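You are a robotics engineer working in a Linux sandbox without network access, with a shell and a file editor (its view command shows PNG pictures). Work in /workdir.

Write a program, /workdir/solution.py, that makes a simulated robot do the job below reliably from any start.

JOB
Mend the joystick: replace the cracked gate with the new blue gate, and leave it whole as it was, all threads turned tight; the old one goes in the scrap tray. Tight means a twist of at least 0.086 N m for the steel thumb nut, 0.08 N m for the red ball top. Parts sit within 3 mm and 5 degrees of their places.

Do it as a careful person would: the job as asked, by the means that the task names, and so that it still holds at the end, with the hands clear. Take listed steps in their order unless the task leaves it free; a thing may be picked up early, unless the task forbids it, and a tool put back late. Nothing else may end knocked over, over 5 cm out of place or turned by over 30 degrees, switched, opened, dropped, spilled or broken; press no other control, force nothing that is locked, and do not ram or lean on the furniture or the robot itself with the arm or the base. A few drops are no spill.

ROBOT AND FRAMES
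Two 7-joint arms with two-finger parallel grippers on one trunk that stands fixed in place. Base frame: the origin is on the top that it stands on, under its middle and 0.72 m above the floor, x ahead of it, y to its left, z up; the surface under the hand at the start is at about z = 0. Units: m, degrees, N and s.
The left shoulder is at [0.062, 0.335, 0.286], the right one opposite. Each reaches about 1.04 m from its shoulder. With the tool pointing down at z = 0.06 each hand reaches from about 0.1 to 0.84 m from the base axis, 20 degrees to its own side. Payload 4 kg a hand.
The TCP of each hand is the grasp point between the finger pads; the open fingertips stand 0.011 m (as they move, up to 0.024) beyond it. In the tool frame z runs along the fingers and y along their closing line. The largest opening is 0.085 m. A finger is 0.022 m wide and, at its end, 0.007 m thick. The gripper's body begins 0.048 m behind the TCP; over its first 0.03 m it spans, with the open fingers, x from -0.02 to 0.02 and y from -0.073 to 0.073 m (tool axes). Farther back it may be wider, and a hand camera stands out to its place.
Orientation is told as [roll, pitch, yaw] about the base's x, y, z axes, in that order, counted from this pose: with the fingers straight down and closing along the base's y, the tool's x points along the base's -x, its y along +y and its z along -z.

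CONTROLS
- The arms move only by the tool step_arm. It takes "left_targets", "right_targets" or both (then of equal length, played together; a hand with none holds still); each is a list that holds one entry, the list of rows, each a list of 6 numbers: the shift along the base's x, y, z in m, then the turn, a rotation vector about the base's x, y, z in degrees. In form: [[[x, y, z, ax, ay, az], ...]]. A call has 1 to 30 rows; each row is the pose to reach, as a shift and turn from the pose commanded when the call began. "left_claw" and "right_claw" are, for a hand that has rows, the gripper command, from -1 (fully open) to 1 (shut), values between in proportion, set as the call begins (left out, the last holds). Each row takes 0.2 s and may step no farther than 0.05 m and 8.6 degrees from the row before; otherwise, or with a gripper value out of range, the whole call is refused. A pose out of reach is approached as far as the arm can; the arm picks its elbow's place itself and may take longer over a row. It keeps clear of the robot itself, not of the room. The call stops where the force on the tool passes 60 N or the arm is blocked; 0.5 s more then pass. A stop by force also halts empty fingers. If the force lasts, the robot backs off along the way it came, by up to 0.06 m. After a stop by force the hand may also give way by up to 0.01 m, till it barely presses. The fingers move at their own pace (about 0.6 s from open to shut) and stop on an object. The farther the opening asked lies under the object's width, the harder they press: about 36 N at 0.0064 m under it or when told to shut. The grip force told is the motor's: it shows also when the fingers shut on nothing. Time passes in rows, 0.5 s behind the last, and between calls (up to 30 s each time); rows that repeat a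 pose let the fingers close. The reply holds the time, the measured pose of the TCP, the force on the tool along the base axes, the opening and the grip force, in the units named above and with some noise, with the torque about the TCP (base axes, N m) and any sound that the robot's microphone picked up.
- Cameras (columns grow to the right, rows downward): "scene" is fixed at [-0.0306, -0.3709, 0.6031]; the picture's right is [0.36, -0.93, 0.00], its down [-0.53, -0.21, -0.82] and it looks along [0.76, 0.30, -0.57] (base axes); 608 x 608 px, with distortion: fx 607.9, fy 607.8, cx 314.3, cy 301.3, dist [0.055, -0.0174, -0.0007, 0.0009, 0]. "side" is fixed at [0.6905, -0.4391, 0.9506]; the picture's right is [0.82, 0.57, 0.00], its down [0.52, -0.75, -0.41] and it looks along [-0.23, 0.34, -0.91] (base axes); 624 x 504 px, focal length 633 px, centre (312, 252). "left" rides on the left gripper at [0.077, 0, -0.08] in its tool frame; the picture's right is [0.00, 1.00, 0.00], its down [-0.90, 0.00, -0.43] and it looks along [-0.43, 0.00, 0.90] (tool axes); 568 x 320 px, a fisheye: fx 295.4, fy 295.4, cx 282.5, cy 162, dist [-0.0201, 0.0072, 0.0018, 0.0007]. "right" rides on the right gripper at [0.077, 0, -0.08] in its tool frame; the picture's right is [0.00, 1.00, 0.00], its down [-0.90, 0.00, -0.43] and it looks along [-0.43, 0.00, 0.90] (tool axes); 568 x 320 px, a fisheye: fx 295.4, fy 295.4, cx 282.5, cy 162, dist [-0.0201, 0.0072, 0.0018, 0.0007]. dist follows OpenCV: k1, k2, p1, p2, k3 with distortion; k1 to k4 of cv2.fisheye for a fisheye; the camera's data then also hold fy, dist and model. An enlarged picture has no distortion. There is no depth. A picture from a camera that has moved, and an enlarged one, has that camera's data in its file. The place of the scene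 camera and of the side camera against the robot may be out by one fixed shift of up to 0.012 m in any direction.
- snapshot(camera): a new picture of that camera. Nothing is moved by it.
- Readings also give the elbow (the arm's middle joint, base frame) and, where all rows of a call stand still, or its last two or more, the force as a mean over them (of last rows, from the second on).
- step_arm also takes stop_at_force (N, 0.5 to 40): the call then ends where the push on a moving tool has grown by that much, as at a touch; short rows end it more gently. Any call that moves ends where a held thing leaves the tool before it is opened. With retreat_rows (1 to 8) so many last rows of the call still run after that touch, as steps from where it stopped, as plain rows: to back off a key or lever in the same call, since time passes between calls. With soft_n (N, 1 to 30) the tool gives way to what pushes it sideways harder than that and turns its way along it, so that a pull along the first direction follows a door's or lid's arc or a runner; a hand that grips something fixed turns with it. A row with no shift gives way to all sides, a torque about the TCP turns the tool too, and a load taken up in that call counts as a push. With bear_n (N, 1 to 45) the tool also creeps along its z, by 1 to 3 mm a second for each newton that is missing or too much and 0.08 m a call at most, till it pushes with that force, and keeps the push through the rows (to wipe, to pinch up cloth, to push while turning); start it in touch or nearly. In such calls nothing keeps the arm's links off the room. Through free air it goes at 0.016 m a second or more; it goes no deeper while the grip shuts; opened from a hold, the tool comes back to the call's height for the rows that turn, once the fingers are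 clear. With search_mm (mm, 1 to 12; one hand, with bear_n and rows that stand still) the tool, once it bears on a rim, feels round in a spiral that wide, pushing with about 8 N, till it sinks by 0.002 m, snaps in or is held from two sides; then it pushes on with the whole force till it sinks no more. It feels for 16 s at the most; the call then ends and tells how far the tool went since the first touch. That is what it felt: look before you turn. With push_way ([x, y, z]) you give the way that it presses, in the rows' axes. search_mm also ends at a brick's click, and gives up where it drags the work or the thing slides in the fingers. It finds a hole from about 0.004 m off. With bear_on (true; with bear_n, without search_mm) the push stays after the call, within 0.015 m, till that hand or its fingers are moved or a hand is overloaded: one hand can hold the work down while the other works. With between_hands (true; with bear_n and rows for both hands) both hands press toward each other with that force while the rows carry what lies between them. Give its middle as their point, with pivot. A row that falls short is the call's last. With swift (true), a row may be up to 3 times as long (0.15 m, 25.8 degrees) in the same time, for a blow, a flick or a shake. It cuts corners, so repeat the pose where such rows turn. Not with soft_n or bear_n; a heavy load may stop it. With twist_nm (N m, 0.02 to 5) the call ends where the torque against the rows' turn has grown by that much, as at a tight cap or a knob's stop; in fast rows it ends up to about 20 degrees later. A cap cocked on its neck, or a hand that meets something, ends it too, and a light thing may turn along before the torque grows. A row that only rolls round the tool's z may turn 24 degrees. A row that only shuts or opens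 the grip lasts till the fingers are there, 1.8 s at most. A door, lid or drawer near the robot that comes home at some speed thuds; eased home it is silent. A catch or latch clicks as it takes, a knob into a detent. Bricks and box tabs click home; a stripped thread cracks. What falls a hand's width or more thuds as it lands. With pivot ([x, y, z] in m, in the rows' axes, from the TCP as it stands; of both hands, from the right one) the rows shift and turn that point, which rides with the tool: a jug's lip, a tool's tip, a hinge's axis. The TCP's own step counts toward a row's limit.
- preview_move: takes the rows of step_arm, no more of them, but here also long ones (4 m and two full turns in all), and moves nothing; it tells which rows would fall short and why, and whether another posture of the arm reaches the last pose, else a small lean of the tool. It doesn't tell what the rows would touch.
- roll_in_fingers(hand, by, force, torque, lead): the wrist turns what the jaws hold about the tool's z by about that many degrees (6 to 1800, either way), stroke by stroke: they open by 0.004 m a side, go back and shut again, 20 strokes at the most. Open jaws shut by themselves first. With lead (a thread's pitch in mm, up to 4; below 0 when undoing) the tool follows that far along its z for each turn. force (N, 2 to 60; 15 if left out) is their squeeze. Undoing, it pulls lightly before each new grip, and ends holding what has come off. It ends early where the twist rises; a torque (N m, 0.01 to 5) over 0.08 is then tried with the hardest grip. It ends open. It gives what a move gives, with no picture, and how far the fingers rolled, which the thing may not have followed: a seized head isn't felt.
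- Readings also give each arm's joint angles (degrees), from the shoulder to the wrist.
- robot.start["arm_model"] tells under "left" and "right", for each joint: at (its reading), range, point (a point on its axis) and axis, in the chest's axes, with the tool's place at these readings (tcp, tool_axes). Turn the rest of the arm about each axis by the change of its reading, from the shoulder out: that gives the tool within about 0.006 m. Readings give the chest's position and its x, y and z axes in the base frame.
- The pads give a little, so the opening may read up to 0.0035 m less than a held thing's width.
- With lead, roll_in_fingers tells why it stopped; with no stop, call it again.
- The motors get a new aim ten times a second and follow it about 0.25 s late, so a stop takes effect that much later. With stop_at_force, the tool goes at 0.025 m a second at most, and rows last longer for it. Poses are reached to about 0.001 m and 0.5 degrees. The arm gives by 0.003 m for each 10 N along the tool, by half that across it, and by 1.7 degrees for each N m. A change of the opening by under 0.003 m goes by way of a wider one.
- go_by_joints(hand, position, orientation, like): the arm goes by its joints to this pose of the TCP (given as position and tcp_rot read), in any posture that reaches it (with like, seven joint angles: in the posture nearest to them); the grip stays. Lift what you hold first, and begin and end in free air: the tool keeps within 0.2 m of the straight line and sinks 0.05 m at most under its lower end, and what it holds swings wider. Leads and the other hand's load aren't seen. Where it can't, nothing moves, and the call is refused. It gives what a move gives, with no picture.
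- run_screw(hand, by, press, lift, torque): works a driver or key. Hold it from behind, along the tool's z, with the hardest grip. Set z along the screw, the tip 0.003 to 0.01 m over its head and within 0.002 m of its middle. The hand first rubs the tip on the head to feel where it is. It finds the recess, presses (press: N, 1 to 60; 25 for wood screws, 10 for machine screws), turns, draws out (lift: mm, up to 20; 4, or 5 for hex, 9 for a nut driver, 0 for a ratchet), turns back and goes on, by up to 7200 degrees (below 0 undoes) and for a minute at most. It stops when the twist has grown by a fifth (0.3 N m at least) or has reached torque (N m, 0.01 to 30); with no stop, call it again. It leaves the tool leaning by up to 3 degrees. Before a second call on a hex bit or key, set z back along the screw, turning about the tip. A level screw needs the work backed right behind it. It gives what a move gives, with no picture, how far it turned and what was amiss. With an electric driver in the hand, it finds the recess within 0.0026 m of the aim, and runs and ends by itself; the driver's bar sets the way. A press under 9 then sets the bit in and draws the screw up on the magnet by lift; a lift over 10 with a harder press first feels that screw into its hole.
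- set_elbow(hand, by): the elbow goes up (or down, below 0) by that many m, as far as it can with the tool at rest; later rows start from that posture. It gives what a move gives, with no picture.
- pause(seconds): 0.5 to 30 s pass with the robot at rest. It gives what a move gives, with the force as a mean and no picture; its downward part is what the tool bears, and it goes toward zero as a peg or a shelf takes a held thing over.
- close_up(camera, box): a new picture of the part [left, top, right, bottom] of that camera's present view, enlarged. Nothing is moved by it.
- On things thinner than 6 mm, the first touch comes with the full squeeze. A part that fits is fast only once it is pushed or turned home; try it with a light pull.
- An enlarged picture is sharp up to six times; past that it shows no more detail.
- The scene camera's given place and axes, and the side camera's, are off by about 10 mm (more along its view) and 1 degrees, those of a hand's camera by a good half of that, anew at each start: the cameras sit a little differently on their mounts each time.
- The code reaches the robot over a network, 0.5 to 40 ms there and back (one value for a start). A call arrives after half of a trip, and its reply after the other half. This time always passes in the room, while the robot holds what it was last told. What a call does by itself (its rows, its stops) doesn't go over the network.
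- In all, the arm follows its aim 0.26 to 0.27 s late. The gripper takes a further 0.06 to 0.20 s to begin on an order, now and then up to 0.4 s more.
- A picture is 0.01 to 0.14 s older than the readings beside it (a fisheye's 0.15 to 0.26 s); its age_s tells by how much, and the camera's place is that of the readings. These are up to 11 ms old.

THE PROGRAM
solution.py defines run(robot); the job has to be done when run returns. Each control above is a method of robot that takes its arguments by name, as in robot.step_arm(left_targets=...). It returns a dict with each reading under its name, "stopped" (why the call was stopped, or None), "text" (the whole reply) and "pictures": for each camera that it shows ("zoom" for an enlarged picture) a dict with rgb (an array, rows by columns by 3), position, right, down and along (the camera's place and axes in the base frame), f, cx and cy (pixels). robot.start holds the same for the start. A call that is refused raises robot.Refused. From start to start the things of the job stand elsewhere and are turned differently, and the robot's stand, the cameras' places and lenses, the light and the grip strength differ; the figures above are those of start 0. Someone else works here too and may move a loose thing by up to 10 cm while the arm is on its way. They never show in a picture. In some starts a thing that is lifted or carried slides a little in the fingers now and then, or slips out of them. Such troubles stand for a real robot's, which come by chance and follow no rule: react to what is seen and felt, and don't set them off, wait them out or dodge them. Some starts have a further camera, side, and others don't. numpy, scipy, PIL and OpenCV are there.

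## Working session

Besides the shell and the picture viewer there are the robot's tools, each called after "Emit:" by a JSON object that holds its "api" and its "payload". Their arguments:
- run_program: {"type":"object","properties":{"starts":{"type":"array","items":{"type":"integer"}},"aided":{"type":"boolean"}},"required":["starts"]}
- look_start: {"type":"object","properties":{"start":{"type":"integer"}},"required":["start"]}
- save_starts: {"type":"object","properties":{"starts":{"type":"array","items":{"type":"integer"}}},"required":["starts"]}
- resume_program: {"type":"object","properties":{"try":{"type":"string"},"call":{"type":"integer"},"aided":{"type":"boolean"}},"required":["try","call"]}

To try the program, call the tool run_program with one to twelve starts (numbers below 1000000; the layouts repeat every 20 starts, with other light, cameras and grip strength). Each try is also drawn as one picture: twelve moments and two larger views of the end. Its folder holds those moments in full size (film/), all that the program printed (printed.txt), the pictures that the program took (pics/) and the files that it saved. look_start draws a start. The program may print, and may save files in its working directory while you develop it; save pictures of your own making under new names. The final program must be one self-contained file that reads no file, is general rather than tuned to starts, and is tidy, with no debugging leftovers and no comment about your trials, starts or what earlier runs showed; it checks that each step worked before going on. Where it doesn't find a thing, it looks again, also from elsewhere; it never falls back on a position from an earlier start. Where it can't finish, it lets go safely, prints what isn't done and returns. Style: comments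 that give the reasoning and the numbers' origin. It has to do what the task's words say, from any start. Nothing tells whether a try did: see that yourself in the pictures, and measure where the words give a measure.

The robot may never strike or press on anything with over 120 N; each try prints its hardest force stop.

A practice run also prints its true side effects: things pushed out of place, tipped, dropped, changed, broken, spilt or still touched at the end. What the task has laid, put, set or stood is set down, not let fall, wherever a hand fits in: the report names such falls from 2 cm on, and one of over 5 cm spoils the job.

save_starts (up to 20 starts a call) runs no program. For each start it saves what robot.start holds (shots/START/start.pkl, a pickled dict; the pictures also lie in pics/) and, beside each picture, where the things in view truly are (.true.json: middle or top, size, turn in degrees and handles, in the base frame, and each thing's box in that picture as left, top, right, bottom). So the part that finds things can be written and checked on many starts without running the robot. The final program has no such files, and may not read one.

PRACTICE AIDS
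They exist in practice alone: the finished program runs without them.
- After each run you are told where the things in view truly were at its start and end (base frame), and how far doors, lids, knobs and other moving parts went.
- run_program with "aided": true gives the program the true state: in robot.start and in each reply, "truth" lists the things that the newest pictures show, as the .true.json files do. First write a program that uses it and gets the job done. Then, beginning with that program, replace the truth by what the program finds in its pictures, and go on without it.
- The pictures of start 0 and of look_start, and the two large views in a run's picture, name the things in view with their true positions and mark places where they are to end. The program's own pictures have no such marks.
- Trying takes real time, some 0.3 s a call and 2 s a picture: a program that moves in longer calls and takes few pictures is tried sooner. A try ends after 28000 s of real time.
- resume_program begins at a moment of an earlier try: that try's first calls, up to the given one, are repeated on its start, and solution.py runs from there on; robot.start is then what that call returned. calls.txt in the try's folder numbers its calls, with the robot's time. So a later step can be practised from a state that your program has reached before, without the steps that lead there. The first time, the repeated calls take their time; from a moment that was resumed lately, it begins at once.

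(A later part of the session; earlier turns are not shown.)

```bash
cd /workdir; cat dev/fallen.py dev/bench.py
```

```text
# --------------------------------------------------------------------------- fallen parts

def changes(then, now, known):
    """The places on the table, apart from known things, that differ between two like pictures."""
    points = grid(*WORK_AREA, 0.015, 0.002)
    images = np.array([view.sample(points) for view in (then, now)])
    counts = np.all([*images.any(axis=3), *(thing.distance(points) > 0.008 for thing in known)], axis=0)
    first, second = gaussian_filter(np.log(images + 30), 1, axes=(1, 2))
    second -= np.median(second - first, axis=(0, 1))  # the exposure may differ
    # The hand never stands quite the same, so a colour is only new if it wasn't within 4 mm.
    near = np.ones((5, 5), np.uint8)
    excess = np.max([second - cv2.dilate(first, near), cv2.erode(first, near) - second], axis=(0, 3))
    excess = gaussian_filter(excess.clip(0) * cv2.erode(counts.astype(np.uint8), near), 4)
    log("CHANGES", [(np.round(p[:2] * 1000).tolist(), round(float(e), 2)) for p, e in zip(*(a[(excess == maximum_filter(excess, 31)) & (excess > 0.04)] for a in (points, excess)))])  #DEV
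    # The faintest parts, a nut and the clear cover, change the brightness by a fifth.
    return points[(excess == maximum_filter(excess, 31)) & (excess > 0.1)]


def edge_weights(along, says):
    """For edges that run along these complex directions: what to multiply an edge field by to get
    their agreement with it. Each direction gets the same say, or any straight lines would fit."""
    doubled = -(along / abs(along)) ** 2
    first = np.atleast_2d(doubled)[0]
    weights = says / np.outer(first, first.conj()).real.clip(0).sum(axis=1)
    return doubled.conj() * weights / weights.sum()


def cast(points, eye):
    """Where the lines of sight to these points meet the level plane through the origin, as x + iy."""
    return (eye + (points - eye) * eye[2] / (eye[2] - points[:, 2:])) @ [1, 1j, 0]


def rough_poses(part, views, around, bench):
    """Middles and attitudes that fit several views best, within 128 cells round a point.

    The views are laid onto one level plane after another; at the part's own height they agree.
    A knurl's stripes only show at 0.5 mm, so for round parts a cell is the mean of 2 by 2."""
    cell, split, found = (0.001, 2, []) if part.round else (0.002, 1, [])
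    levels, finer = (np.array([grid(around, [64 * cell - step / 2] * 2, z, step)
                               for z in np.arange(0.008, 0.11, 4 * cell)]) for step in (cell, cell / split))
    fields = np.array([[gaussian_filter(edge_field(view.sample(points)), split - 1) for view in views]
                       for points in finer], np.complex64)
    spectra = fft2(fields.reshape(len(levels), -1, 128, split, 128, split).mean(axis=(3, 5)))
    possible = bench.could_hold(part, levels)
    for rot in part.attitudes():
        stamps = np.zeros(spectra.shape[1:], np.complex64)
        for view, stamp in zip(views, stamps):
            eye = view.eye - [*around, 0.04]
            points, ways, says = part.showing_edges(rot.inv().apply(unit(eye)))
            spots, ahead = (cast(rot.apply(p), eye) for p in (points, points + 0.0001 * ways))
            spots, along = np.round(spots / cell), ahead - spots
            # Of two attitudes that fit alike, the one that explains more edges is the likelier.
            np.add.at(stamp, (spots.imag.astype(int), spots.real.astype(int)),
                      edge_weights(along, says).conj() * len(spots) ** 0.3)
        scores = ifft2((spectra * fft2(stamps).conj()).sum(axis=1)).real * possible
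        for _ in range(3):
            level, row, column = np.unravel_index(scores.argmax(), scores.shape)
            found.append((scores[level, row, column], levels[level, row, column], rot))
            scores[:, max(row - 10, 0):row + 10, max(column - 10, 0):column + 10] = 0
    kept = []
    for _, middle, rot in sorted(found, key=lambda entry: -entry[0]):
        rivals = [other for at, other in kept if level_distance(at, middle) < 0.012]
        if (len(kept) < 20 and len(rivals) < 6 and all(slant_of(r.inv() * rot) > 26 for r in rivals)
                and bench.could_rest(part, middle - rot.apply(part.middle), rot, 6 * cell)):
            kept.append((middle, rot))
    return kept


def refine_pose(part, views, fields, middle, rot):
    """Improve a pose by the cross-entropy method: try 150 near it, and go on from the best 15.
    Returns its rank, its agreement with the views' edges (up to 1), its middle and its attitude."""
    spread = np.array([0.0012, 0.0012, 0.002, 8, 8, 8] if part.round else [0.002, 0.002, 0.004, 5, 5, 2])
    random, scatter = np.random.default_rng(0), np.diag(spread ** 2)
    for _ in range(12):
        trials = random.multivariate_normal(np.zeros(6), scatter, 150)
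        turns = (Rot.from_rotvec(trials[:, 3:], degrees=True) * rot).inv().as_matrix()
        scores, count = 0, 0
        for view, field in zip(views, fields):
            points, ways, says = part.showing_edges(rot.inv().apply(unit(view.eye - middle)))
            pixels, ahead = (view.project(middle + trials[:, None, :3] + p @ turns)
                             for p in (points, points + 0.0001 * ways))
            seen = cv2.remap(field, pixels.astype(np.float32), None, cv2.INTER_LINEAR) @ [1, 1j]
            scores += (seen * edge_weights((ahead - pixels) @ [1, 1j], says)).real.sum(axis=1) / len(views)
            count += len(points)
        best = trials[np.argsort(-scores)[:15]]
        scatter = 0.4 * scatter + 0.6 * best.T @ best / len(best)
        middle, rot = middle + best[:, :3].mean(axis=0), Rot.from_rotvec(best[:, 3:].mean(axis=0), degrees=True) * rot
    return scores.max() * count ** 0.3, scores.max(), middle, rot


def fallen_poses(part, views, around, bench):
    """How the part may lie near a point, the likeliest first: (agreement, place, attitude) each."""
    fields = [edge_field(1.5 * cv2.GaussianBlur(view.rgb, (0, 0), 0.8)) for view in views]
    fields = [np.dstack([field.real, field.imag]).astype(np.float32) for field in fields]
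    fits = [refine_pose(part, views, fields, *pose) for pose in rough_poses(part, views, around[:2], bench)]
    # A fit counts 2 per cent less for each centimetre that it lies from where it was sought.
    fits.sort(key=lambda fit: -fit[0] * (1 - 2 * level_distance(fit[2], around)))
    poses = [(agreement, *part.levelled(middle, rot)) for _, agreement, middle, rot in fits]
    return [pose for pose in poses if any(part.has_its_colour(view, *pose[1:]) for view in views)]


def pinches_on_plate(part):
    """Square to its sides, anywhere along them, and with the tips flush with its underside."""
    for turn in (-90, 90):
        yaw, slant, bank = angles_of(part.rot * attitude(turn))
        for lean in {np.clip(slant, *LEAN_RANGE), *LEANS}:
            tilt, angles = wrap(lean - slant), (yaw, lean, bank)
            corner = attitude(*angles).apply([-0.011 * np.sign(round(tilt)), 0, tip_length(part.width)])
            for shift, less in itertools.product(np.linspace(-0.036, 0.036, 25), (0, 0.0015)):
                if LEAN_RANGE[0] <= tilt <= LEAN_RANGE[1]:
                    tcp = part.at + part.rot.apply([0, shift, part.hold + less]) + corner
                    yield 30 * abs(shift) + 300 * less + 0.01 * abs(tilt), tcp, angles, tilt, part.width


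def pinches_on_round(part, square):
    """With the closing line across its axis, the hand can stand it up by leaning as much as it is
    tilted in the hand. Any other pinch can't, but may get it out of a narrow place."""
    for yaw, lean in itertools.product(square + np.arange(-180, 180, 7.5), LEANS):
        x, y, z = attitude(-yaw).apply(part.rot.apply(up(1)))
        tilt, angles = wrap(lean - np.degrees(np.arctan2(x, z))), (yaw, lean, 0)
        if abs(y) < 0.15 or isinstance(part, Ball):
            # From beyond its side, the sleeve's flange is in the way to its tube.
            width, _, low, high = max(part.solid) if abs(tilt) > 100 else part.solid[0]
            waist = part.at + part.rot.apply(up(max((low + high) / 2, high - 0.009)))
            cost = 0.05 * max(abs(tilt - np.clip(tilt, *LEAN_RANGE)) - 10, 0) + 3 * abs(y)
        elif lean in (0, 30):
            width = round(2 * abs((attitude(-yaw) * part.rot).apply(part.shape - part.middle)[:, 1]).max(), 3)
            waist, tilt, cost = part.at + part.rot.apply(part.middle), lean, 7 + 100 * width
        else:
            continue
        axes = attitude(*angles).as_matrix()
        for depth, risk in ((0.009, 0), (0.006, 0.3), (0.003, 3)):  # of the tips beyond its waist
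            for aside in np.linspace(-0.008, 0.008, 9):
                tcp = waist + axes @ [aside, 0, tip_length(width) - depth]
                yield cost + risk + 200 * abs(aside) + 0.005 * abs(tilt), tcp, angles, tilt, width


def pinches(part, square):
    """Ways to hold a part as it lies, as (tcp, angles, tilt in the hand, width), the cheapest first.
    The costs favour what stands it upright, then a deep hold near its middle, then little leaning.
    Among the yaws are those square to the case, since only these fit the gaps in its well."""
    ways = pinches_on_round(part, square) if part.round else pinches_on_plate(part)
    return [way[1:] for way in sorted(
        ways, key=lambda way: way[0] + 0.01 * abs(way[2][1]) + 0.001 * abs(wrap(way[2][0] + 90)))]


# --------------------------------------------------------------------------- what stands where

# In the board's frame: two pairs of rails lie across its far end, and the leaflet leans back
# from a line beyond its left edge.
RAILS, RAIL_SIZE = [(0.215, y) for y in (0.09, 0.03, -0.04, -0.1)], (0.07, 0.008)
LEAFLET_Y, LEAFLET_SLOPE, LEAFLET_Z = 0.18, 2.74, 0.265
# The opening at which fingers that straddle a gate 38 degrees askew just touch its sides.
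SPANNER_WIDTH = 0.077


class Bench:
    """What is known of the things on the table, and where there is room between them."""

    def __init__(self):
        self.case = None  # its pose
        self.board, self.tray = repair_board(), scrap_tray()
        self.ball, self.sleeve, self.cover = Ball(), dust_sleeve(), gate_cover()
        self.nuts = [thumb_nut("first thumb nut", STUDS[0]), thumb_nut("second thumb nut", STUDS[1])]
        self.old_gate, self.new_gate = gate("cracked gate", yellowness), gate("blue gate", blueness)
        self.new_gate.on_stack = False
        self.parts = [self.ball, self.sleeve, *self.nuts, self.cover, self.old_gate, self.new_gate]
        self.taken_spots = []  # places where something unknown was felt

    def set_case(self, pose):
        self.case = pose
        for part in self.parts:
            if part.on_stack:
                part.lay(place(pose, part.seat), pose[2])

    def housing(self):
        """The case's outline: 270 by 160 mm, with the shaft 68 mm behind its middle."""
        return Thing("case", (0.27, 0.16, CASE_Z)).lay(place(self.case, [0.068, 0, 0]), self.case[2])

    def relief(self, points, margin, without):
        """The height of what stands at these points, but for one part; all is wider by a margin."""
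        on_board, on_case = local(self.board.pose, points), local(self.case, points)
        case, well = self.housing().distance(points), apart(on_case, (0, 0), (0.11, 0.124))
        prisms = [(self.board.distance(points), BOARD_Z),
                  (case, WELL_Z), (np.maximum(case, -well), CASE_Z),
                  (apart(on_case, (0, 0), (0.01, 0.01)), SHAFT_TOP_Z),
                  *((apart(on_board, rail, RAIL_SIZE), RAIL_Z) for rail in RAILS),
                  *((apart(on_case, button, (0.032, 0.032)), BUTTON_Z + 0.001) for button in BUTTONS),
                  *((apart(on_case, stud, (0.008, 0.008)), STUD_TOP_Z) for stud in STUDS)]
        if self.tray.at is not None:
            tray, z = self.tray.distance(points), self.tray.at[2]
            prisms += [(tray, z + TRAY_WALL), (np.maximum(tray, -TRAY_WALL - tray), z + self.tray.size[2])]
        for part in self.parts:
            if part is not without and part.at is not None:
                on_part = local(part.pose, points)
                prisms += [(apart(on_part, (0, 0), piece), part.at[2] + piece[3]) for piece in part.solid]
        return np.max([top * (distance < margin) for distance, top in prisms], axis=0)

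    def before_leaflet(self, points):
        """How far points are short of the leaflet's foot. That lies further back than it would at
        the nearest if a part has been seen to roll there."""
        rolled = max(local(self.board.pose, part.at)[1] + 0.02 for part in self.parts if part.at is not None)
        return max(LEAFLET_Y, rolled) - local(self.board.pose, points)[1]

    def clearance(self, points, margin, without):
        """How high points stay over all that stands there, the leaflet included."""
        leaflet = np.clip((margin - self.before_leaflet(points)) * LEAFLET_SLOPE, 0, LEAFLET_Z)
        return np.min(points[..., 2] - np.maximum(leaflet, self.relief(points, margin, without)))

    def floor(self, thing, point):
        """How high a thing rests if its middle is at this point."""
        if not isinstance(thing, Part):
            return BOARD_Z * (thing is self.tray and self.board.distance(point) < 0)
        if level_distance(point, place(self.case, thing.seat)) < 0.006:
            return thing.drop_height
        x, y = local(self.board.pose, point)
        spans_rails = not thing.round and abs(x - RAILS[0][0]) < 0.04 and abs(y) < 0.1
        return max(float(self.relief(point, 0, thing)), RAIL_Z * spans_rails)

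    def could_be(self, thing, at):
        """Not so for a nut where its twin is known to be."""
        return not any(level_distance(at, nut.at) < 0.012
                       for nut in self.nuts if thing in self.nuts and nut is not thing)

    def could_hold(self, part, levels):
        """Which points, on planes one over the other, could be the middle of a part at rest."""
        radius = np.linalg.norm(part.shape - part.middle, axis=1).max()
        low, high = (self.relief(levels[0], margin, part) for margin in (-0.003, radius))
        return (low < levels[..., 2]) & (levels[..., 2] < high + min(radius, 0.03) + 0.003)

    def could_rest(self, part, at, rot, slack):
        """A part lies neither within other things nor in the air, and is held up on all sides."""
        points = at + rot.apply(part.shape)
        props = points[points[:, 2] - self.relief(points, 0.008, part) < slack + 0.002]
        reaches = (props - at - rot.apply(part.middle)) @ RING[::6].T
        return (len(props) > 0 and reaches.max(axis=0).min() > -0.005
                and np.min(points[:, 2] - self.relief(points, -0.005, part)) > -slack)

    def could_lie(self, part, at, rot):
        """Nor does it lie where three grips have missed it."""
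        misses = sum(level_distance(tcp, at) < 0.02 for tcp, _ in part.failed_grips)
        return self.could_be(part, at) and misses < 3 and self.could_rest(part, at, rot, 0.003)

    def is_seated(self, part):
        x, y = local(self.case, part.at) - part.seat[:2]
        return (part.upright and np.hypot(x, y) < 0.004 and part.at[2] < part.drop_height + 0.004
                and (part.round or abs(wrap(part.yaw - self.case[2], 180)) < 5))

    def is_scrapped(self, part):
        """The gate is 54 mm wide, so with its middle 25 mm within the tray it is within the walls.
        A tray that stands half on the board slants by 4 degrees, and its floor with it."""
        return (part is self.old_gate and self.tray.distance(part.at) < -0.025
                and part.slant < 9 and part.at[2] < BOARD_Z + TRAY_WALL + 0.005)

    # ----------------------------------------------------------------------- room for the hand

    def hand_clearance(self, part, tcp, angles, width, margin):
        return self.clearance(tcp + attitude(*angles).apply(hand_shape(width)), margin, part)

    def hand_fits(self, part, tcp, angles, width, margin=0.001):
        """Whether the hand can come down to this pose, with nothing but the part in its way."""
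        return (can_come_down_on(tcp, angles)
                and self.hand_clearance(part, tcp, angles, width, margin) > -0.001)

    def grip_fits(self, part, tcp, angles, width, margin=0.001):
        """The same with the fingers on the part and 4 mm off it, and the wrist short of its ends."""
        return abs(wrap(angles[0] - outward_yaw(tcp))) < 160 and all(
            self.hand_fits(part, tcp, angles, opening, margin) for opening in (width + 0.008, width))

    def is_open(self, part, tcp, angles, _tilt, width):
        """Whether there is room for a grip, and it hasn't failed before."""
        return self.grip_fits(part, tcp, angles, width) and not any(
            np.linalg.norm(tcp - tcp_then) < 0.005 and (rot_then.inv() * attitude(*angles)).magnitude() < 0.35
            for tcp_then, rot_then in part.failed_grips)

    def usual_grips(self, part):
        """The open grips on an upright part, the best first. Beyond its upright reach the hand
        leans outwards, and then by enough to keep its body off the case."""
        ways = []
        for turn in range(0, 360 * bool(part.upright), 30 if part.round else 180):
            grips = (part.grip_from_above(part.yaw + turn - 90, lean) for lean in (0, *range(25, 51)))
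            grip = next((grip for grip in grips if can_come_down_on(*grip[:2])), None)
            if grip and self.is_open(part, *grip):
                room = min(self.room(part, part.at[None], part.yaw + turn)[0], 0.01)
                ways.append((room - 0.001 * grip[2] - 1e-5 * abs(wrap(turn)), grip))
        return [grip for _, grip in sorted(ways, key=lambda way: -way[0])]

    def open_pinch(self, part):
        """The best pinch that there is room for, or None."""
        return next((grip for grip in pinches(part, self.case[2]) if self.is_open(part, *grip)), None)

    def swivel_poses(self, part):
        """The hand's poses for turning a plate that is beyond its upright reach; none without room.

        Squeezing it askew would wedge it. So the fingers stay open and straddle it like a
        spanner, 38 degrees askew: the most at which they still pass its 54 mm with 3 mm to spare."""
        def pose(lean, share=0.0, width=FULL_OPENING):
            # The fingers' corners dip 5 mm down its sides. It is also drawn 8 mm off the case.
            angles = yaw + share * turn, lean
            behind = attitude(angles[0]).apply([0.003, 0, 0])
            return tcp_for_tips(part.at + behind + share * away + up(0.005), angles, width), angles

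        if part.round or not part.upright or can_come_down_on(part.at, [0]):
            return []
        away = attitude(self.case[2]).apply([0.008, 0, 0])
        # Where it lies about square to the hand, the clockwise way has more room beside the case.
        first = wrap(part.yaw - 90 - outward_yaw(part.at) - 20, 180) + 20
        for askew in (first, first - np.sign(first) * 180):
            yaw = outward_yaw(part.at) + askew - np.sign(askew) * 38
            # Turned further than this it would drop between its rails.
            turn = -np.sign(askew) * np.clip(abs(askew) - 25, 10, 45)
            lean = next((lean for lean in range(30, 56) if within_reach(*pose(lean))), None)
            turned = part.at + away + attitude(part.yaw + turn).apply(part.shape)
            # The boxes of the hand's shape are some 6 mm too big, and the plate gives way as much.
            if lean and min(self.hand_clearance(part, *pose(lean), FULL_OPENING, -0.006),
                            self.clearance(turned, -0.006, part)) > -0.003:
                return [pose(lean), *(pose(lean, step / 3, SPANNER_WIDTH) for step in range(4))]
        return []

    def viewpoints(self, point):
        """The hand's poses for a close look at a point, from different sides where it reaches.
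        Where the leaflet is in the way at travel height, it looks from over that."""
        stances = [(outward_yaw(point) + turn, lean, 0) for turn, lean in
                   ((90, 0), (-90, 0), (0, 20), (0, 0), (40, 40), (-40, 40), (0, 40), (0, 60))]
        poses = [(tcp_for_view(point, angles, height), angles)
                 for height in (TRAVEL_Z, LEAFLET_Z + 0.035) for angles in stances]
        return [pose for pose in poses if self.hand_fits(None, *pose, FULL_OPENING, 0.005)]

    def room(self, part, spots, yaw, more=()):
        """For each spot, the gap that the hand keeps from all else when it holds the part there."""
        others = [self.housing(), self.tray, *self.taken_spots, *more]
        others += [other for other in self.parts
                   if other is not part and not other.on_stack and not other.astray]
        across, along = part.finger_room / 2
        outline = np.mgrid[-across:across:11j, -along:along:11j, 0:1].reshape(3, -1).T
        points = spots[:, None] + attitude(yaw).apply(outline)
        gaps = [other.distance(points).min(axis=1) for other in others
                if other.at[2] + other.size[2] > spots[0, 2] + 0.002]
        # The camera hangs as low as the shaft's top, and must keep off that and off the leaflet.
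        camera = spots + attitude(yaw).apply([0, CAMERA_AT[0], 0])
        gaps += [np.linalg.norm(camera[:, :2] - self.case[:2], axis=1) - 0.03, self.before_leaflet(camera)]
        return np.min(gaps, axis=0)

    def free_spots(self, part, more=()):
        """Level, free places (spot, yaw) for a part, the best first. The board's far end is left
        alone, since the hand swings there to fetch the blue gate."""
        plan = grid((-0.1, 0), (0.2, 0.15), BOARD_Z, 0.005).reshape(-1, 3)
        spots, options = place(self.board.pose, plan), []
        ways = np.linspace(place(self.case, part.seat), spots, 20)
        # What slips over the tray is hard to get out again.
        cost = (0.01 * np.linalg.norm(ways[-1] - ways[0], axis=1)
                + 0.008 * (self.tray.distance(ways).min(axis=0) < part.size[0] / 2 + 0.01))
        for turn in (0, 180, 90, 270):
            yaw, size = self.board.yaw + turn, part.size[1::-1] if turn % 180 else part.size[:2]
            # A plate is best off in line with the studs, even if a quarter of it juts over the edge.
            in_line = (abs(local(self.case, spots)[0]) < 0.015) * (not part.round and turn % 180 == 0)
            margin = (self.board.size[:2] / 2 - np.outer(0.5 - in_line / 4, size) - abs(plan[:, :2])).min(axis=1)
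            gap = np.minimum(self.room(part, spots, yaw, more), margin + (0 if part.round else 0.01))
            # Gaps over 12 mm are all as good; then short ways and little turning decide.
            score = np.minimum(gap, 0.012) - cost + 0.008 * in_line - 0.001 * (turn > 0)
            usable = (gap > 0.002) & (margin > 0) & within_reach(spots + up(TRAVEL_Z), [0])
            options += [(score[i], spots[i], yaw) for i in np.flatnonzero(usable)]
        if part in (self.old_gate, self.new_gate):
            # On a full board a gate can wait on the cover, which is not needed before it.
            options.append((-1, self.cover.at + up(self.cover.size[2]), self.cover.yaw))
        lift = up(part.hold + tip_length(part.width))
        return ((spot, yaw) for _, spot, yaw in sorted(options, key=lambda option: -option[0])
                if self.grip_fits(part, spot + lift, [yaw - 90], part.width, 0.003))

    def has_room_at(self, part, at):
        """Whether the fingers could get at a part if it were here. A plate is to lie flat; a round
        part may stay as it is, as in a gap of the well."""
        before = part.at, part.yaw, part.rot
        margin = -0.002 if part.upright else 0.003  # a ramp has to come well off what it leans on
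        try:
            if part.round:
                return bool(self.open_pinch(part.lay(at, *before[1:])))
            part.lay([*at[:2], self.floor(part, at)], part.yaw)
            return (self.clearance(part.at + part.rot.apply(part.shape), margin, part) > -0.001
                    and bool(self.usual_grips(part) or self.swivel_poses(part)))
        finally:
            part.lay(*before)

    def ways_out(self, part):
        """The straight slides on the board after which the fingers have room for a part, the
        shortest first. They run along the case's walls, or in steps of 30 degrees from these."""
        points = part.at + part.rot.apply(part.shape)
        limit = max(self.board.distance(part.at), -0.005)
        for length, turn in itertools.product(np.arange(0.02, 0.165, 0.02), range(0, 360, 30)):
            shift = attitude(self.case[2] + turn).apply([length, 0, 0])
            swept = points + np.linspace(0.15, 1, 8)[:, None, None] * shift
            if (self.board.distance(part.at + shift) < limit and self.clearance(swept, -0.002, part) > -0.003
                    and self.has_room_at(part, part.at + shift)):
                yield shift
```

```bash
cd /workdir; sed -n 1,360p dev/job.py
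```

```text
# --------------------------------------------------------------------------- the job

# The camera's place in the case's frame, its yaw against the case and its lean. Opposite yaws
# part the mount's shift from the case's place, and different leans and heights part its turn.
CALIBRATION_VIEWS = [((0.06, 0.06, 0.35), -90, 0), ((0.05, 0, 0.26), -250, 20),
                     ((0.07, -0.04, 0.235), -270, 0), ((0.17, 0, 0.27), -180, 0),
                     ((0.04, 0.11, 0.22), -90, -15), ((0, 0.077, 0.24), -90, 0)]

# One reading of the twist has 0.025 N m of noise, so the mean of the three highest is used. From
# 0.15 on, that is beyond what noise adds to the 0.086 asked for; the goal leaves more to spare.
TWIST_PROOF, TWIST_GOAL = 0.15, 0.22


class Job(Bench):
    def __init__(self, robot):
        super().__init__()
        self.robot, self.arm = robot, Arm(robot, "right")
        self.mount, self.carry_gap = np.zeros(6), CARRY_GAP
        # What is held, and how: its origin in the hand's frame, its tilt and its skew.
        self.held, self.grasp = None, None
        self.first_views, self.doubts = [], []

    # ----------------------------------------------------------------------- getting about

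    def rise(self):
        """Straight up to travel height; False if the hand or its load is held back."""
        arm = self.arm
        if arm.aim[2] > TRAVEL_Z - 0.01:
            return True
        # A part may be guided until it has left the shaft; the bare fingers are free after 2 cm.
        free = max(arm.aim[2] + 0.02, SHAFT_TOP_Z + 0.03 if self.held else 0)
        return arm.feel_to([*arm.aim[:2], min(free, TRAVEL_Z)], 6) and arm.move([*arm.aim[:2], TRAVEL_Z])

    def travel(self, to, angles, width=None):
        """At travel height or above, to the place over this one."""
        if not self.rise():
            raise Unfinished("the hand is held back")
        pose = [*to[:2], max(to[2], TRAVEL_Z)], (wrist_yaw(angles[0], to), *angles[1:])
        with suppress(OutOfReach):
            self.arm.move(*pose, width)
            if not self.arm.is_twisted():
                return
        # A move by the joints may dip and swing wide, so it begins high up.
        with suppress(OutOfReach):
            self.arm.move(HOME)
        self.arm.go_home()
        self.arm.move(*pose, width)

    def place_camera(self, eye, *angles):
        self.travel(eye - tool_axes(attitude(*angles)) @ CAMERA_AT, angles,
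                    None if self.held else FULL_OPENING)

    # ----------------------------------------------------------------------- looking

    def look(self, box=None):
        """A picture is up to 0.26 s older than the pose that goes with it, so the hand rests first."""
        self.arm.wait()
        if self.arm.aim[2] > TRAVEL_Z - 0.01:
            self.arm.note_landing()
        if box is None:
            reply = self.robot.snapshot(camera="right")
        else:
            reply = self.robot.close_up(camera="right", box=box)
        keep(self, reply, box)  #DEV
        return View(reply["pictures"]["right" if box is None else "zoom"], self.mount)

    def close_views(self, point, count):
        for pose in self.viewpoints(point)[:count]:
            with suppress(OutOfReach):  # a picture from nearby does as well
                self.travel(*pose)
            yield self.look(MIDDLE)

    def surveys(self):
        """Pictures of the whole work area from several places, the first from high over its middle."""
        for eye in [(0.6, -0.12, 0.48), (0.5, -0.22, 0.34), (0.7, -0.22, 0.34), (0.58, -0.05, 0.34)]:
            self.place_camera(np.array(eye), *HOME_ANGLES)
            yield self.look()

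    def calibrate(self):
        """Find the case and the camera's true mount together, from views round the buttons. The
        mount is given to 6 mm or so, and the studs need less than one."""
        self.arm.go_home()
        for overview in self.surveys():
            pose = spot_case(overview, *WORK_AREA)
            if pose is None:
                continue
            views = [overview]
            for eye, yaw, lean in CALIBRATION_VIEWS:
                self.place_camera(place(pose, eye), pose[2] + yaw, lean)
                views.append(self.look())
            middle = place(pose, BUTTONS.mean(axis=0))[:2]
            rough = [(view, spot_case(view, middle, (0.09, 0.09))) for view in views]
            sightings = [(view, see_buttons(view, guess, 0.005)) for view, guess in rough
                         if guess is not None]
            sightings = [(view, pairs) for view, pairs in sightings if len(pairs) >= 3]
            if len(sightings) < 5:
                continue
            pose, mount, _ = adjust(sightings, pose, self.mount, True)
            sightings = [(view, see_buttons(view, pose, 0.001) + see_stack(view, pose))
                         for view, _ in sightings]
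            if min(len(pairs) for _, pairs in sightings) < 3:
                continue
            pose, mount, miss = adjust(sightings, pose, mount, True)
            log("CAL", pose, mount, miss, [len(p) for _, p in sightings])  #DEV
            # Marks are found to 0.2 pixels; views that disagree by more saw the case move.
            if miss < 0.4:
                self.mount = mount
                return self.set_case(pose)
        raise Unfinished("the joystick was not found")

    def check_case(self, part):
        """Go over a part's seat and measure the case anew: it stands loose, and may have moved."""
        pose, search = self.case, self.surveys()
        for _ in range(6):
            if self.held:
                self.travel(*self.hand_pose(place(pose, part.seat), pose[2]))
            else:
                self.travel(place(pose, part.seat), (pose[2] - 90, 0), part.width + 0.01)
            view = self.look()
            pairs = see_buttons(view, pose, 0.004)
            if len(pairs) >= 5:
                exact, _, miss = adjust([(view, pairs)], pose, self.mount, False)
                log("CASE", np.round(exact * [1000, 1000, 1], 2), len(pairs), round(miss, 2))  #DEV
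                if miss < 0.5:
                    return self.set_case(exact)
            rough = spot_case(view, pose[:2], (0.28, 0.2))
            if rough is None or level_distance(rough, pose) < 0.002:
                rough = spot_case(next(search, view), *WORK_AREA)
            pose = pose if rough is None else rough
        raise Unfinished("the case was not found again")

    def case_has_stayed(self):
        """From low down, too few buttons show to measure the case, but enough to tell a shift."""
        view = self.look()
        marks = [(place(self.case, button), pixel) for button, pixel in see_buttons(view, self.case, 0.003)]
        misses = [np.linalg.norm(view.project(at) - pixel) / view.pixels_per_metre(at) for at, pixel in marks]
        log("STAYED", np.round(np.array(misses) * 1000, 2))  #DEV
        return len(misses) >= 3 and np.median(misses) < 0.0007

    def sightings(self, thing, view, around, half, levels):
        found = thing.search(view, around[:2], half, levels, lambda point: self.floor(thing, point))
        log("SEARCH", thing.name, [(round(s, 2), np.round(a * 1000, 1).tolist(), round(float(y), 1)) for s, a, y in found[:3]])  #DEV
        # In a single view, the leaflet's pictures of a thing look like the thing.
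        return [(share, at, yaw) for share, at, yaw in found
                if thing is self.board or self.could_be(thing, at) and self.before_leaflet(at) > -0.02]

    def inspect(self, thing, point):
        """Look closely round a point; True if the thing stands there, and its place is then noted."""
        for _ in range(2):
            found = [sighting for view in self.close_views(point, 1)
                     for sighting in self.sightings(thing, view, point, (0.1, 0.1), [self.floor(thing, point)])]
            if not found or found[0][0] < 0.7 * thing.needs:
                return False
            share, at, yaw = found[0]
            if share >= thing.needs and level_distance(at, point) < 0.03:
                thing.lay(at, thing.nearest_yaw(yaw))
                return True
            point = at
        return False

    def locate(self, thing):
        """Find it upright: where it was last, else closely at each likely place on the table."""
        likely = (at for view in self.surveys()
                  for share, at, _ in self.sightings(thing, view, *WORK_AREA, (0.01, CASE_Z))[:3]
                  if share > 0.6 * thing.needs)
        return any(self.inspect(thing, at) for at in itertools.chain([thing.at], likely) if at is not None)

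    def inspect_fallen(self, part, suspect):
        """Look round a point from three sides; True if the part lies there, in whatever way."""
        point = suspect
        for _ in range(2):
            views = list(self.close_views(np.array([*point[:2], 0.04]), 3))
            poses = fallen_poses(part, views, point, self) if len(views) > 1 else []
            log("FALLEN", part.name, np.round(point * 1000), *(f"| {a:.2f} {np.round((p + r.apply(part.middle)) * 1000, 1)} t{np.degrees(np.arccos(r.apply(up(1))[2].clip(-1, 1))):.0f} {self.could_lie(part, p, r):d}" for a, p, r in poses[:5]))  #DEV
            agreement, at, rot = next((pose for pose in poses if self.could_lie(part, *pose[1:])),
                                      (0, point, None))
            # In the middle of the pictures, a nut on its side agrees by 0.5 and all else by more.
            # Chance gives up to 0.55, so the less is believed the further from where it was sought.
            needs = 0.43 + min(level_distance(at, suspect), 0.13)
            if agreement > needs and level_distance(at, point) < 0.035:
                part.lay_as_seen(views, at, rot, self.floor(part, at))
                return True
            if agreement < needs - 0.1 or level_distance(at, point) < 0.02:
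                return False
            point = at
        return False

    def locate_fallen(self, part):
        """Find it however it lies: where it was last, else wherever the table has changed since
        the beginning and no other part accounts for that."""
        if self.inspect_fallen(part, part.at):
            return
        tried, others = [], [other for other in self.parts if other is not part]
        for then, now in zip(self.first_views, self.surveys()):
            for point in sorted(changes(then, now, others), key=lambda at: level_distance(at, part.at))[:4]:
                if all(level_distance(point, at) > 0.03 for at in tried):
                    tried.append(point)
                    if self.inspect_fallen(part, point):
                        return
        part.failed_grips.clear()
        raise Unfinished(f"the {part.name} was not found")

    def take_stock(self):
        """Find everything before anything is taken apart."""
        self.first_views = list(self.surveys())
        for view in self.first_views:
            found = self.sightings(self.board, view, self.case, (0.45, 0.32), [0.0])
            if found and found[0][0] >= self.board.needs:
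                self.board.lay(*found[0][1:])
                break
        else:
            raise Unfinished("the board was not found")
        for thing in (self.tray, self.new_gate):
            found = self.sightings(thing, view, *WORK_AREA, [0.01])
            if found and found[0][0] >= thing.needs:
                thing.lay(*found[0][1:])
            elif not self.locate(thing):
                raise Unfinished(f"the {thing.name} was not found")

    # ----------------------------------------------------------------------- what is held

    def held_pose(self, grasp):
        return self.arm.position + self.arm.rot.apply(grasp[:3]), self.arm.rot * turn_in_hand(*grasp[3:])

    @property
    def held_at(self):
        return self.held_pose(self.grasp)[0]

    def measure_grasp(self, resting=False):
        """See how the part sits in the fingers; False if it isn't seen as it should be.

        One picture can't tell a shift along the fingers from one across them. While the part
        still rests, its height is known and the picture gives the other; later, gravity can only
        have drawn it down, or a push up."""
        view = self.look(FINGERS)
        if resting:
            way, shifts = attitude(self.arm.yaw).apply([1, 0, 0]), np.arange(-4, 4.1, 0.5)
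            spread = [0.001, 0.0005, 2e-5, 0.1, 0.2]
        else:
            way, shifts = up(1), np.arange(-9, 7.1, 0.5)
            spread = [0.0001, 0.0002, 0.001, 0.3, 0.1]
        nudge = np.array([*self.arm.rot.inv().apply(way), 0, 0]) / 1000
        grasp, share = self.held.fit(view, self.held_pose, [self.grasp + s * nudge for s in shifts],
                                     spread, 0.001)
        log("GRASP", self.held.name, resting, np.round(self.grasp * [1e3, 1e3, 1e3, 1, 1], 2), np.round((grasp - self.grasp) * [1e3, 1e3, 1e3, 1, 1], 2), round(share, 2))  #DEV
        # The fingers hide up to a third of the outline.
        if share >= 0.8 * self.held.needs:
            self.grasp = grasp
            return True
        return False

    def level_attitude(self, yaw):
        """The hand's angles that hold the part as level as it can, and turned like this."""
        tilt, skew = np.clip(self.grasp[3], *LEAN_RANGE), self.grasp[4]
        if self.held.round:
            return yaw - 90, tilt if abs(tilt) > 4 else 0.0, 0.0
        return yaw - 90 - skew, tilt, 0.0

    def burden(self, angles):
        """Points all over the hand and its load, counted from the TCP."""
        load = self.grasp[:3] + turn_in_hand(*self.grasp[3:]).apply(self.held.shape)
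        return attitude(*angles).apply(np.vstack([hand_shape(self.arm.load), load]))

    def hand_pose(self, spot, yaw):
        """The hand's pose at which its load, or else its own lowest point, stands on a spot."""
        angles = self.level_attitude(yaw)
        middle = self.grasp[:3] + turn_in_hand(*self.grasp[3:]).apply(self.held.middle)
        tcp = spot - attitude(*angles).apply(middle)
        return np.array([*tcp[:2], spot[2] - self.burden(angles)[:, 2].min()]), angles

    def low_path(self, stops):
        """Poses (place and three angles) from stop to stop, each low over what is in the way there."""
        path = [stops[0]]
        for stop in stops[1:]:
            # From pose to pose, 12 mm or 7 degrees, no point near the table skips the 8 mm margins.
            change = stop - path[-1]
            steps = max(np.linalg.norm(change[:2]) / 0.012, np.abs(change[3:]).sum() / 7)
            path += list(np.linspace(path[-1], stop, int(steps) + 2)[1:])
        path = np.array(path)
        heights = [-self.clearance(self.burden(pose[3:]) + [*pose[:2], 0], 0.008, self.held) for pose in path]
        path[:, 2] = np.minimum(maximum_filter(heights, 3) + self.carry_gap, TRAVEL_Z)
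        return path

    def route(self, begin, end):
        """A plate goes end first if it can, and turns only at the ends of its way. Should it slip, it
        then comes to lie as a ramp with both long sides free, and not on edge against a wall."""
        way = (end - begin)[:2] @ [1, 1j]
        if not self.held.round and abs(way) > 0.03:
            yaws = [wrist_yaw(np.angle(way, deg=True) + turn, end) for turn in (0, 180)]
            for yaw in sorted(yaws, key=lambda yaw: abs(yaw - (begin[3] + end[3] + outward_yaw(end)) / 3)):
                turned = [np.array([*stop[:3], yaw, *end[4:]]) for stop in (begin, end)]
                path = self.low_path([begin, *turned, end])
                if (path[:, 2].max() < TRAVEL_Z and abs(yaw - outward_yaw(end)) < 150
                        and all(within_reach(pose[:3], pose[3:]) for pose in path[1:-1])):
                    return path
        return self.low_path([begin, end])

    def carry(self, tcp, angles):
        """Lift the load and take it over a place: slowly, and low over whatever is on the way."""
        arm = self.arm
        path = self.route(np.array([*arm.aim, arm.yaw, *arm.tilts]),
                          np.array([*tcp, wrist_yaw(angles[0], tcp), *angles[1:]]))
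        if not arm.feel_to([*arm.aim[:2], max(path[0, 2], arm.aim[2] + 0.001)], 6):
            raise Unfinished(f"the {self.held.name} does not come free")
        if not arm.move(path[-1, :3], path[-1, 3:], via=path[1:-1], stop_at_force=8):
            self.carry_gap += 0.008
            raise Unfinished(f"the {self.held.name} met something on its way")
        arm.note_landing()

    def clasp(self, part, width):
        """Shut the fingers, and check by their opening that the part is between them. A round one
        that lies aslant may turn as they close, onto its narrowest width."""
        arm = self.arm
        arm.fingers(0)
        least = min(width, part.width, part.size[2]) if part.round and not part.upright else width
        if not least - 0.003 < arm.opening < width + 0.0015:
            raise Unfinished(f"the fingers did not close on the {part.name}")
        self.held, arm.load = part, width if arm.opening > width - 0.003 else arm.opening
        part.astray, part.failed_grips = True, []

    def grip(self, part, tcp, angles, tilt, width):
        """Come down with 5 mm of room at each finger, at last along the fingers, and hold the part."""
        arm, before = self.arm, tcp + attitude(*angles).apply(up(0.015))
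        part.failed_grips.append((tcp, attitude(*angles)))
        self.travel(before, angles, width + 0.01)
        if arm.feel_to(before) and arm.feel_to(tcp):
            arm.note_landing()
            if arm.position[2] - tcp[2] > 0.0008:
                arm.feel_to(arm.aim + up(0.002))
                arm.feel_to(tcp)
        elif arm.position[2] - tcp[2] > 0.002:
            raise Unfinished(f"the fingers met something over the {part.name}")
        else:
            arm.move(arm.aim + up(0.0015))  # the tips swing down as they shut
        self.clasp(part, width)
        middle = arm.rot.inv().apply(part.at + part.rot.apply(part.middle) - arm.position) * [1, 0, 1]
        self.grasp = np.array([*(middle - turn_in_hand(tilt, 0).apply(part.middle)), tilt, 0])

    def release(self):
        """Open by 4 mm a side, which still leaves the fingers room in the tray."""
        part, self.held = self.held, None
        if part:
            at, rot = self.held_pose(self.grasp)
            part.lay(at, self.arm.yaw + 90, rot)
        self.arm.fingers(min(self.arm.opening + 0.009, FULL_OPENING))

    # ----------------------------------------------------------------------- laying things down

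    def set_down(self, spot, yaw):
        """Lower the part until it touches, and let go. It may hang some millimetres low in the
        fingers; a touch that comes earlier than that is on something else."""
        part, (tcp, angles) = self.held, self.hand_pose(spot, yaw)
        self.carry(tcp, angles)
        if not self.arm.feel_to(tcp + up(0.009)) or self.arm.feel_to(tcp - up(0.009), force=3, step=0.002):
            if self.tray.distance(spot) > 0:
                self.taken_spots.append(Thing("unknown", (*part.finger_room, 0.05)).lay(spot, yaw))
            raise Unfinished(f"the {part.name} did not touch down where it should")
        log("PUT", part.name, np.round(self.held_at * 1000, 1))  #DEV
        self.release()
        # A round part that was turned over on the way may not have come to stand upright.
```

```bash
cd /workdir; sed -n 361,705p dev/job.py
```

```text
        part.at[2], part.astray = spot[2], part.round and angles[1] != 0

    def put_aside(self, part):
        kept = []
        if self.cover.on_stack:
            # The cover comes last and needs the most room, so its place is kept free.
            kept = [Thing("kept", (*self.cover.finger_room, 0.01)).lay(*spot)
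                    for spot in itertools.islice(self.free_spots(self.cover), 1)]
        for spot, yaw in self.free_spots(part, kept):
            if self.grip_fits(part, *self.hand_pose(spot, yaw), self.arm.load, 0.002):
                log("SPOT", part.name, np.round(local(self.board.pose, spot), 3), yaw - self.board.yaw)  #DEV
                return self.set_down(spot, yaw)
        raise Unfinished(f"there is no free place for the {part.name}")

    # ----------------------------------------------------------------------- picking things up

    def swivel(self, part):
        """Turn a far plate towards the shoulder, since a leaning hand only grips it lengthwise.
        False if there is no room for that."""
        arm, poses = self.arm, self.swivel_poses(part)
        log("SWIVEL", poses and np.round(poses[0][1]), poses and np.round(poses[-1][1]))  #DEV
        if not poses:
            return False
        self.travel(*poses[0], FULL_OPENING)
        if not arm.feel_to(poses[0][0]):
            raise Unfinished(f"the fingers met something over the {part.name}")
        arm.move(poses[1][0], width=SPANNER_WIDTH, rest=1, stop_at_force=10)
        for pose in poses[2:]:
            if not arm.move(*pose, step=0.0008, stop_at_force=10):
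                break
        arm.fingers(FULL_OPENING)
        return True

    def drag(self, part):
        """Press on a part with shut fingertips, and slide it to where there is room to grip it.
        They would slip down a steep plate; that is drawn over by its upper edge, to fall flat."""
        if not part.round and part.slant > 35:
            points = part.at + part.rot.apply(part.shape)
            top = points[points[:, 2] > points[:, 2].max() - 0.008].mean(axis=0)
            shifts = [0.07 * unit(part.rot.apply(up(1)) * [1, 1, 0])]
        else:
            top, shifts = part.at + part.rot.apply(part.middle) + part.middle, self.ways_out(part)
        # A part that lies on the buttons is never pressed on.
        if part.distance(place(self.case, BUTTONS)).min() < BUTTON_RADIUS and top[2] > CASE_Z:
            shifts = []
        stances = [(outward_yaw(top) + turn, lean, 0)
                   for lean in (0, 20, 30, 45) for turn in (0, 45, -45, 90, -90)]
        for shift, angles in ((shift, angles) for shift in shifts for angles in stances):
            tcp = tcp_for_tips(top, angles, 0)
            if all(self.hand_fits(part, tcp + share * shift, angles, 0) for share in (0, 0.5, 1)):
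                log("DRAG", part.name, shift, np.round(angles))  #DEV
                part.astray = True
                self.travel(tcp, angles, 0)
                self.arm.feel_to(tcp - up(0.004), force=3)
                rows = [[*shift * share, 0, 0, 0] for share in np.linspace(0, 1, 30)]
                self.arm.play(rows, bear_n=6, push_way=[0, 0, -1])
                return
        part.failed_grips.clear()
        raise Unfinished(f"there is no way to get at the {part.name}")

    def find(self, part):
        """See to it that a part is on its seat, or stands upright where the fingers can take it.

        A fallen part is pinched as it lies and stood aside, which takes two goes from upside down."""
        if part.on_stack and not part.astray:
            return
        for attempt in range(12):
            if part.astray or not self.locate(part):
                self.locate_fallen(part)
            part.on_stack = self.is_seated(part)
            if part.on_stack or self.is_scrapped(part) or self.usual_grips(part):
                part.astray = False
                return
            if attempt < 3 and self.swivel(part):
                continue
            if pinch := self.open_pinch(part):
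                log("PINCH", part.name, np.round(pinch[0] * 1000, 1), np.round(pinch[1]), round(pinch[2]), pinch[3])  #DEV
                self.grip(part, *pinch)
                self.put_aside(part)
                part.astray = True
            else:
                self.drag(part)
        raise Unfinished(f"the {part.name} could not be stood upright")

    def take(self, part):
        """Get hold of a part that has been found, and free it from its thread."""
        log("== take", part.name)  #DEV
        if part.on_stack:
            self.check_case(part)
        if part.on_stack and part.pitch:
            self.unscrew(part)
            self.measure_grasp()
        else:
            self.grip(part, *part.grip_from_above(part.yaw - 90) if part.on_stack else self.usual_grips(part)[0])
            self.measure_grasp(resting=True)
        part.on_stack = False

    # ----------------------------------------------------------------------- threads

    def stroke_ends(self, part):
        """The yaws between which the wrist can turn there: the clockwise end first."""
        middle = outward_yaw(place(self.case, part.seat))
        return middle - 160, middle + 160

    def regrip(self, part, turns_out, yaw):
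        """Let go of a part that is so many turns off its seat, turn back, and hold it again."""
        at = place(self.case, part.seat) + up(part.pitch * np.clip(turns_out, 0, THREAD_TURNS))
        self.held = None
        self.arm.move(at + up(part.hold + tip_length(part.width)), width=part.width + 0.009, rest=2)
        self.arm.note_landing()
        self.arm.roll(self.arm.yaw - yaw)
        self.clasp(part, part.width)
        self.grasp[:3] = 0, 0, at[2] - self.arm.position[2]

    def is_held_by_thread(self):
        """A light pull; the arm gives 1.2 mm before it feels 4 N."""
        return not self.arm.feel_to(self.arm.aim + up(0.006), step=0.001)

    def unscrew(self, part):
        begin, end = self.stroke_ends(part)
        self.arm.roll(self.arm.yaw - begin)
        self.grip(part, *part.grip_from_above(self.arm.yaw))
        turns = 0.0
        for _ in range(THREAD_TURNS + 5):
            turns -= self.arm.roll(self.arm.yaw - end) / 360
            if not self.is_held_by_thread() and self.arm.feel_to(self.arm.aim + up(0.008), 6):
                log("UNSCREWED", round(turns, 2))  #DEV
                return
            self.regrip(part, turns, begin)
        raise Unfinished(f"the {part.name} does not come off its thread")

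    def tighten(self, part):
        """Turn on in small steps, and return the twist that the part withstood. It is read right
        after each step, while the hand still turns; at rest it ebbs away.

        The ball runs up against a hard stop, so it goes by single degrees. The nut's twist grows
        over some 35 degrees, and a weak grip cams over its corners, one every 45 degrees."""
        step, count = (1.0, 30) if part is self.ball else (3.0, 45)
        twists = []
        for _ in range(count):
            self.arm.roll(step)
            twists.append(self.arm.read("ft_torque")[2])
            twist = np.mean(sorted(twists)[-3:])
            if twist >= TWIST_GOAL or twists[-1] >= 1.5 * TWIST_GOAL:
                break
        return twist

    def screw_home(self, part):
        arm = self.arm
        end, begin = self.stroke_ends(part)
        turns = arm.roll(arm.yaw - end, bear_n=3, twist_nm=0.07) / 360
        if not self.is_held_by_thread():
            raise Unfinished(f"the {part.name} did not catch its thread")
        part.on_stack, twists = True, []
        for _ in range(THREAD_TURNS + 6):
            self.regrip(part, THREAD_TURNS - turns, begin)
            # A fast stroke ends 20 degrees late, which is too late for the ball's hard stop.
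            pace = 8 if part is self.ball and turns > THREAD_TURNS - 2 else 23
            turns += arm.roll(arm.yaw - end, pace, twist_nm=0.07) / 360
            if arm.reply["stopped"]:
                self.regrip(part, THREAD_TURNS - turns, begin)
                twists.append(self.tighten(part))
                log("TIGHT", part.name, round(turns, 2), twists)  #DEV
                if twists[-1] >= TWIST_PROOF or len(twists) == 4:
                    break
        # Where it stopped at another count of turns, it must at least be seen on its seat.
        if not (twists and abs(turns - THREAD_TURNS) < 0.3
                or self.measure_grasp() and abs(self.held_at[2] - part.seat[2]) < 0.0025):
            raise Unfinished(f"the {part.name} did not run down to its seat")
        if max(twists, default=0) < TWIST_PROOF:
            self.doubts.append(f"the {part.name} was not felt to be tight")

    # ----------------------------------------------------------------------- putting together

    def settle(self, goal, yaw):
        """Bring the part within 0.35 mm of the line through the goal, and within 0.4 degrees.

        Each move lands with a scatter of its own, but the readings are exact and a creep keeps
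        the line. So the hand bobs by 2 mm until a landing is good."""
        arm = self.arm
        yaw, lean, _ = self.level_attitude(yaw)
        for attempt in range(16):
            askew = not self.held.round and abs(wrap(arm.read("tcp_rot")[2] - yaw)) > 0.4
            if askew:
                arm.aim_rot = arm.rot
            elif level_distance(self.held_at, goal) < 0.00035:
                break
            tcp = goal - arm.rot.apply(self.grasp[:3]) + up(0.002 * (attempt % 2 == 0))
            arm.move(tcp, (wrist_yaw(yaw, tcp), lean) if askew else None, rest=2)
            arm.note_landing()
        log("SETTLED", attempt, np.round((self.held_at - goal) * 1000, 2))  #DEV

    def slide_on(self, part):
        """Creep down with 3 N until the part is as low as it goes. Where it sticks on a tip or a
        shoulder, feel round in a spiral of 2 mm, lightly enough to leave the case standing."""
        arm, spirals = self.arm, 0
        press = dict(bear_n=3, push_way=[0, 0, -1])
        while True:
            before = self.held_at[2]
            # With 3 N it creeps about 1 mm a row.
            arm.play(np.zeros((int(np.clip((before - part.drop_height) * 1000 + 3, 5, 30)), 6)), **press)
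            log("CREEP", round(self.held_at[2] * 1000, 1))  #DEV
            if self.held_at[2] < part.drop_height + 0.001:
                return
            if before - self.held_at[2] > 0.001:
                continue
            # It may be home after all, having slid down in the fingers.
            if self.measure_grasp() and self.held_at[2] < part.drop_height + 0.0012:
                return
            if spirals == 3:
                raise Unfinished(f"the {part.name} does not slide on")
            spirals += 1
            steps = np.arange(1, 29)
            path = 0.0022 * np.minimum(steps / 22, 1) * np.exp(1j * (0.7 * steps + 2 * spirals))
            arm.play([[p.real, p.imag, 0, 0, 0, 0] for p in (*path, 0j, 0j)], **press)

    # ----------------------------------------------------------------------- the steps

    def remove(self, part):
        """Take a part off the stack and lay it aside."""
        if part.on_stack or part.astray:
            self.find(part)
            self.take(part)
            self.put_aside(part)

    def scrap(self, part):
        """Lay the cracked gate in the tray, and look again until it is seen lying there."""
        for _ in range(3):
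            if not self.locate(self.tray):
                raise Unfinished("the scrap tray was not found")
            self.find(part)
            if self.is_scrapped(part):
                return
            self.take(part)
            spot = self.tray.at + up(TRAY_WALL)
            # The tray fits the gate either way round; the camera goes on the side with more room.
            self.set_down(spot, max(self.tray.yaw, self.tray.yaw + 180, key=lambda yaw: min(
                0.03, self.before_leaflet(spot + attitude(yaw).apply([0, CAMERA_AT[0], 0])))))
        raise Unfinished(f"the {part.name} is not in the tray")

    def fit(self, part):
        """Put a part in its place on the stack, and screw it tight if it has a thread."""
        if not part.astray:  # a fallen one may hide the buttons
            self.check_case(part)
        self.find(part)
        self.take(part)
        log("== fit", part.name)  #DEV
        if part.round and self.level_attitude(0)[1]:
            raise Unfinished(f"the {part.name} is not held upright")
        goal = place(self.case, [*part.seat[:2], part.entry + 0.006])
        self.carry(*self.hand_pose(goal, self.case[2]))
        if not self.case_has_stayed():
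            self.check_case(part)
            goal = place(self.case, [*part.seat[:2], part.entry + 0.006])
        if not self.measure_grasp():
            raise Unfinished(f"the {part.name} sits askew in the fingers")
        tcp, angles = self.hand_pose(goal, self.case[2])
        self.arm.move([*tcp[:2], self.arm.aim[2]], (wrist_yaw(angles[0], tcp), *angles[1:]))
        if not self.arm.feel_to(tcp):
            raise Unfinished(f"the {part.name} met something over its place")
        self.arm.note_landing()
        self.settle(goal, self.case[2])
        self.slide_on(part)
        # Only round its studs or its shaft can a part be this low and still in line.
        if level_distance(self.held_at, goal) > 0.003 or self.held_at[2] < part.seat[2] - 0.004:
            raise Unfinished(f"the {part.name} went beside its place")
        if part.pitch:
            self.screw_home(part)
        self.release()
        part.on_stack, part.astray = True, False
        self.set_case(self.case)

    # ----------------------------------------------------------------------- the whole of it

    def get_clear(self):
        """After a failed step, go up: with the part if it comes freely, else without it."""
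        with suppress(Unfinished):
            if self.held and self.arm.load and self.rise():
                return
        self.release()
        self.rise()

    def recover(self, part):
        """Get the hand free and empty. A part that is set down and gripped anew sits squarely again."""
        self.get_clear()
        with suppress(Unfinished):  # a knock may have moved the case, or a fallen plate hide it
            self.check_case(part)
        if self.held and self.arm.load:
            self.measure_grasp()
            self.put_aside(self.held)
        elif self.held:
            self.release()

    def persist(self, step, part):
        """Do a step; after a failure, start it afresh from wherever things then are."""
        for failures in range(8):
            try:
                if failures:
                    self.recover(part)
                    # If it goes wrong again, the part may not lie as it is thought to.
                    part.astray |= failures > 1
                return step(part)
            except (Unfinished, self.robot.Refused) as trouble:
                log("!! TROUBLE", part.name, trouble)  #DEV
                print(f"Trouble with the {part.name}: {trouble}.")
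        raise Unfinished(f"gave up on the {part.name}")

    def steps(self):
        """Last down is first up, so no part lies in the way of the fingers for another."""
        stack = [self.cover, *self.nuts[::-1], self.sleeve, self.ball]
        return [*((f"take off the {part.name}", self.remove, part) for part in stack[::-1]),
                ("lay the cracked gate in the scrap tray", self.scrap, self.old_gate),
                *((f"fit the {part.name}", self.fit, part) for part in (self.new_gate, *stack)),
                ("check the scrap tray", self.scrap, self.old_gate)]

    def withdraw(self):
        """Set down whatever is still held, and leave the hand high over the work."""
        for _ in range(3):
            with suppress(Unfinished, self.robot.Refused):
                if self.held:
                    self.recover(self.held)
                return self.travel(HOME, HOME_ANGLES)


def run(robot):
    # The left hand starts over the leaflet, where the right one's wrist would meet it.
    left = Arm(robot, "left")
    for stop in ([*left.aim[:2], 0.4], [0.36, 0.3, 0.42]):
        with suppress(Unfinished):  # with a joint at its end, it gets as near as it can
            left.move(stop)
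    job = Job(robot)
    to_do = job.steps()
    try:
        job.calibrate()
        job.take_stock()
        while to_do:
            job.persist(*to_do[0][1:])
            to_do.pop(0)
    except (Unfinished, robot.Refused) as trouble:
        print(f"Stopped: {trouble}. Not done: {'; '.join(name for name, *_ in to_do)}.")
    job.withdraw()
    for doubt in job.doubts:
        print(f"Not sure: {doubt}.")
    if not to_do and not job.doubts:
        print("The joystick is mended.")
```

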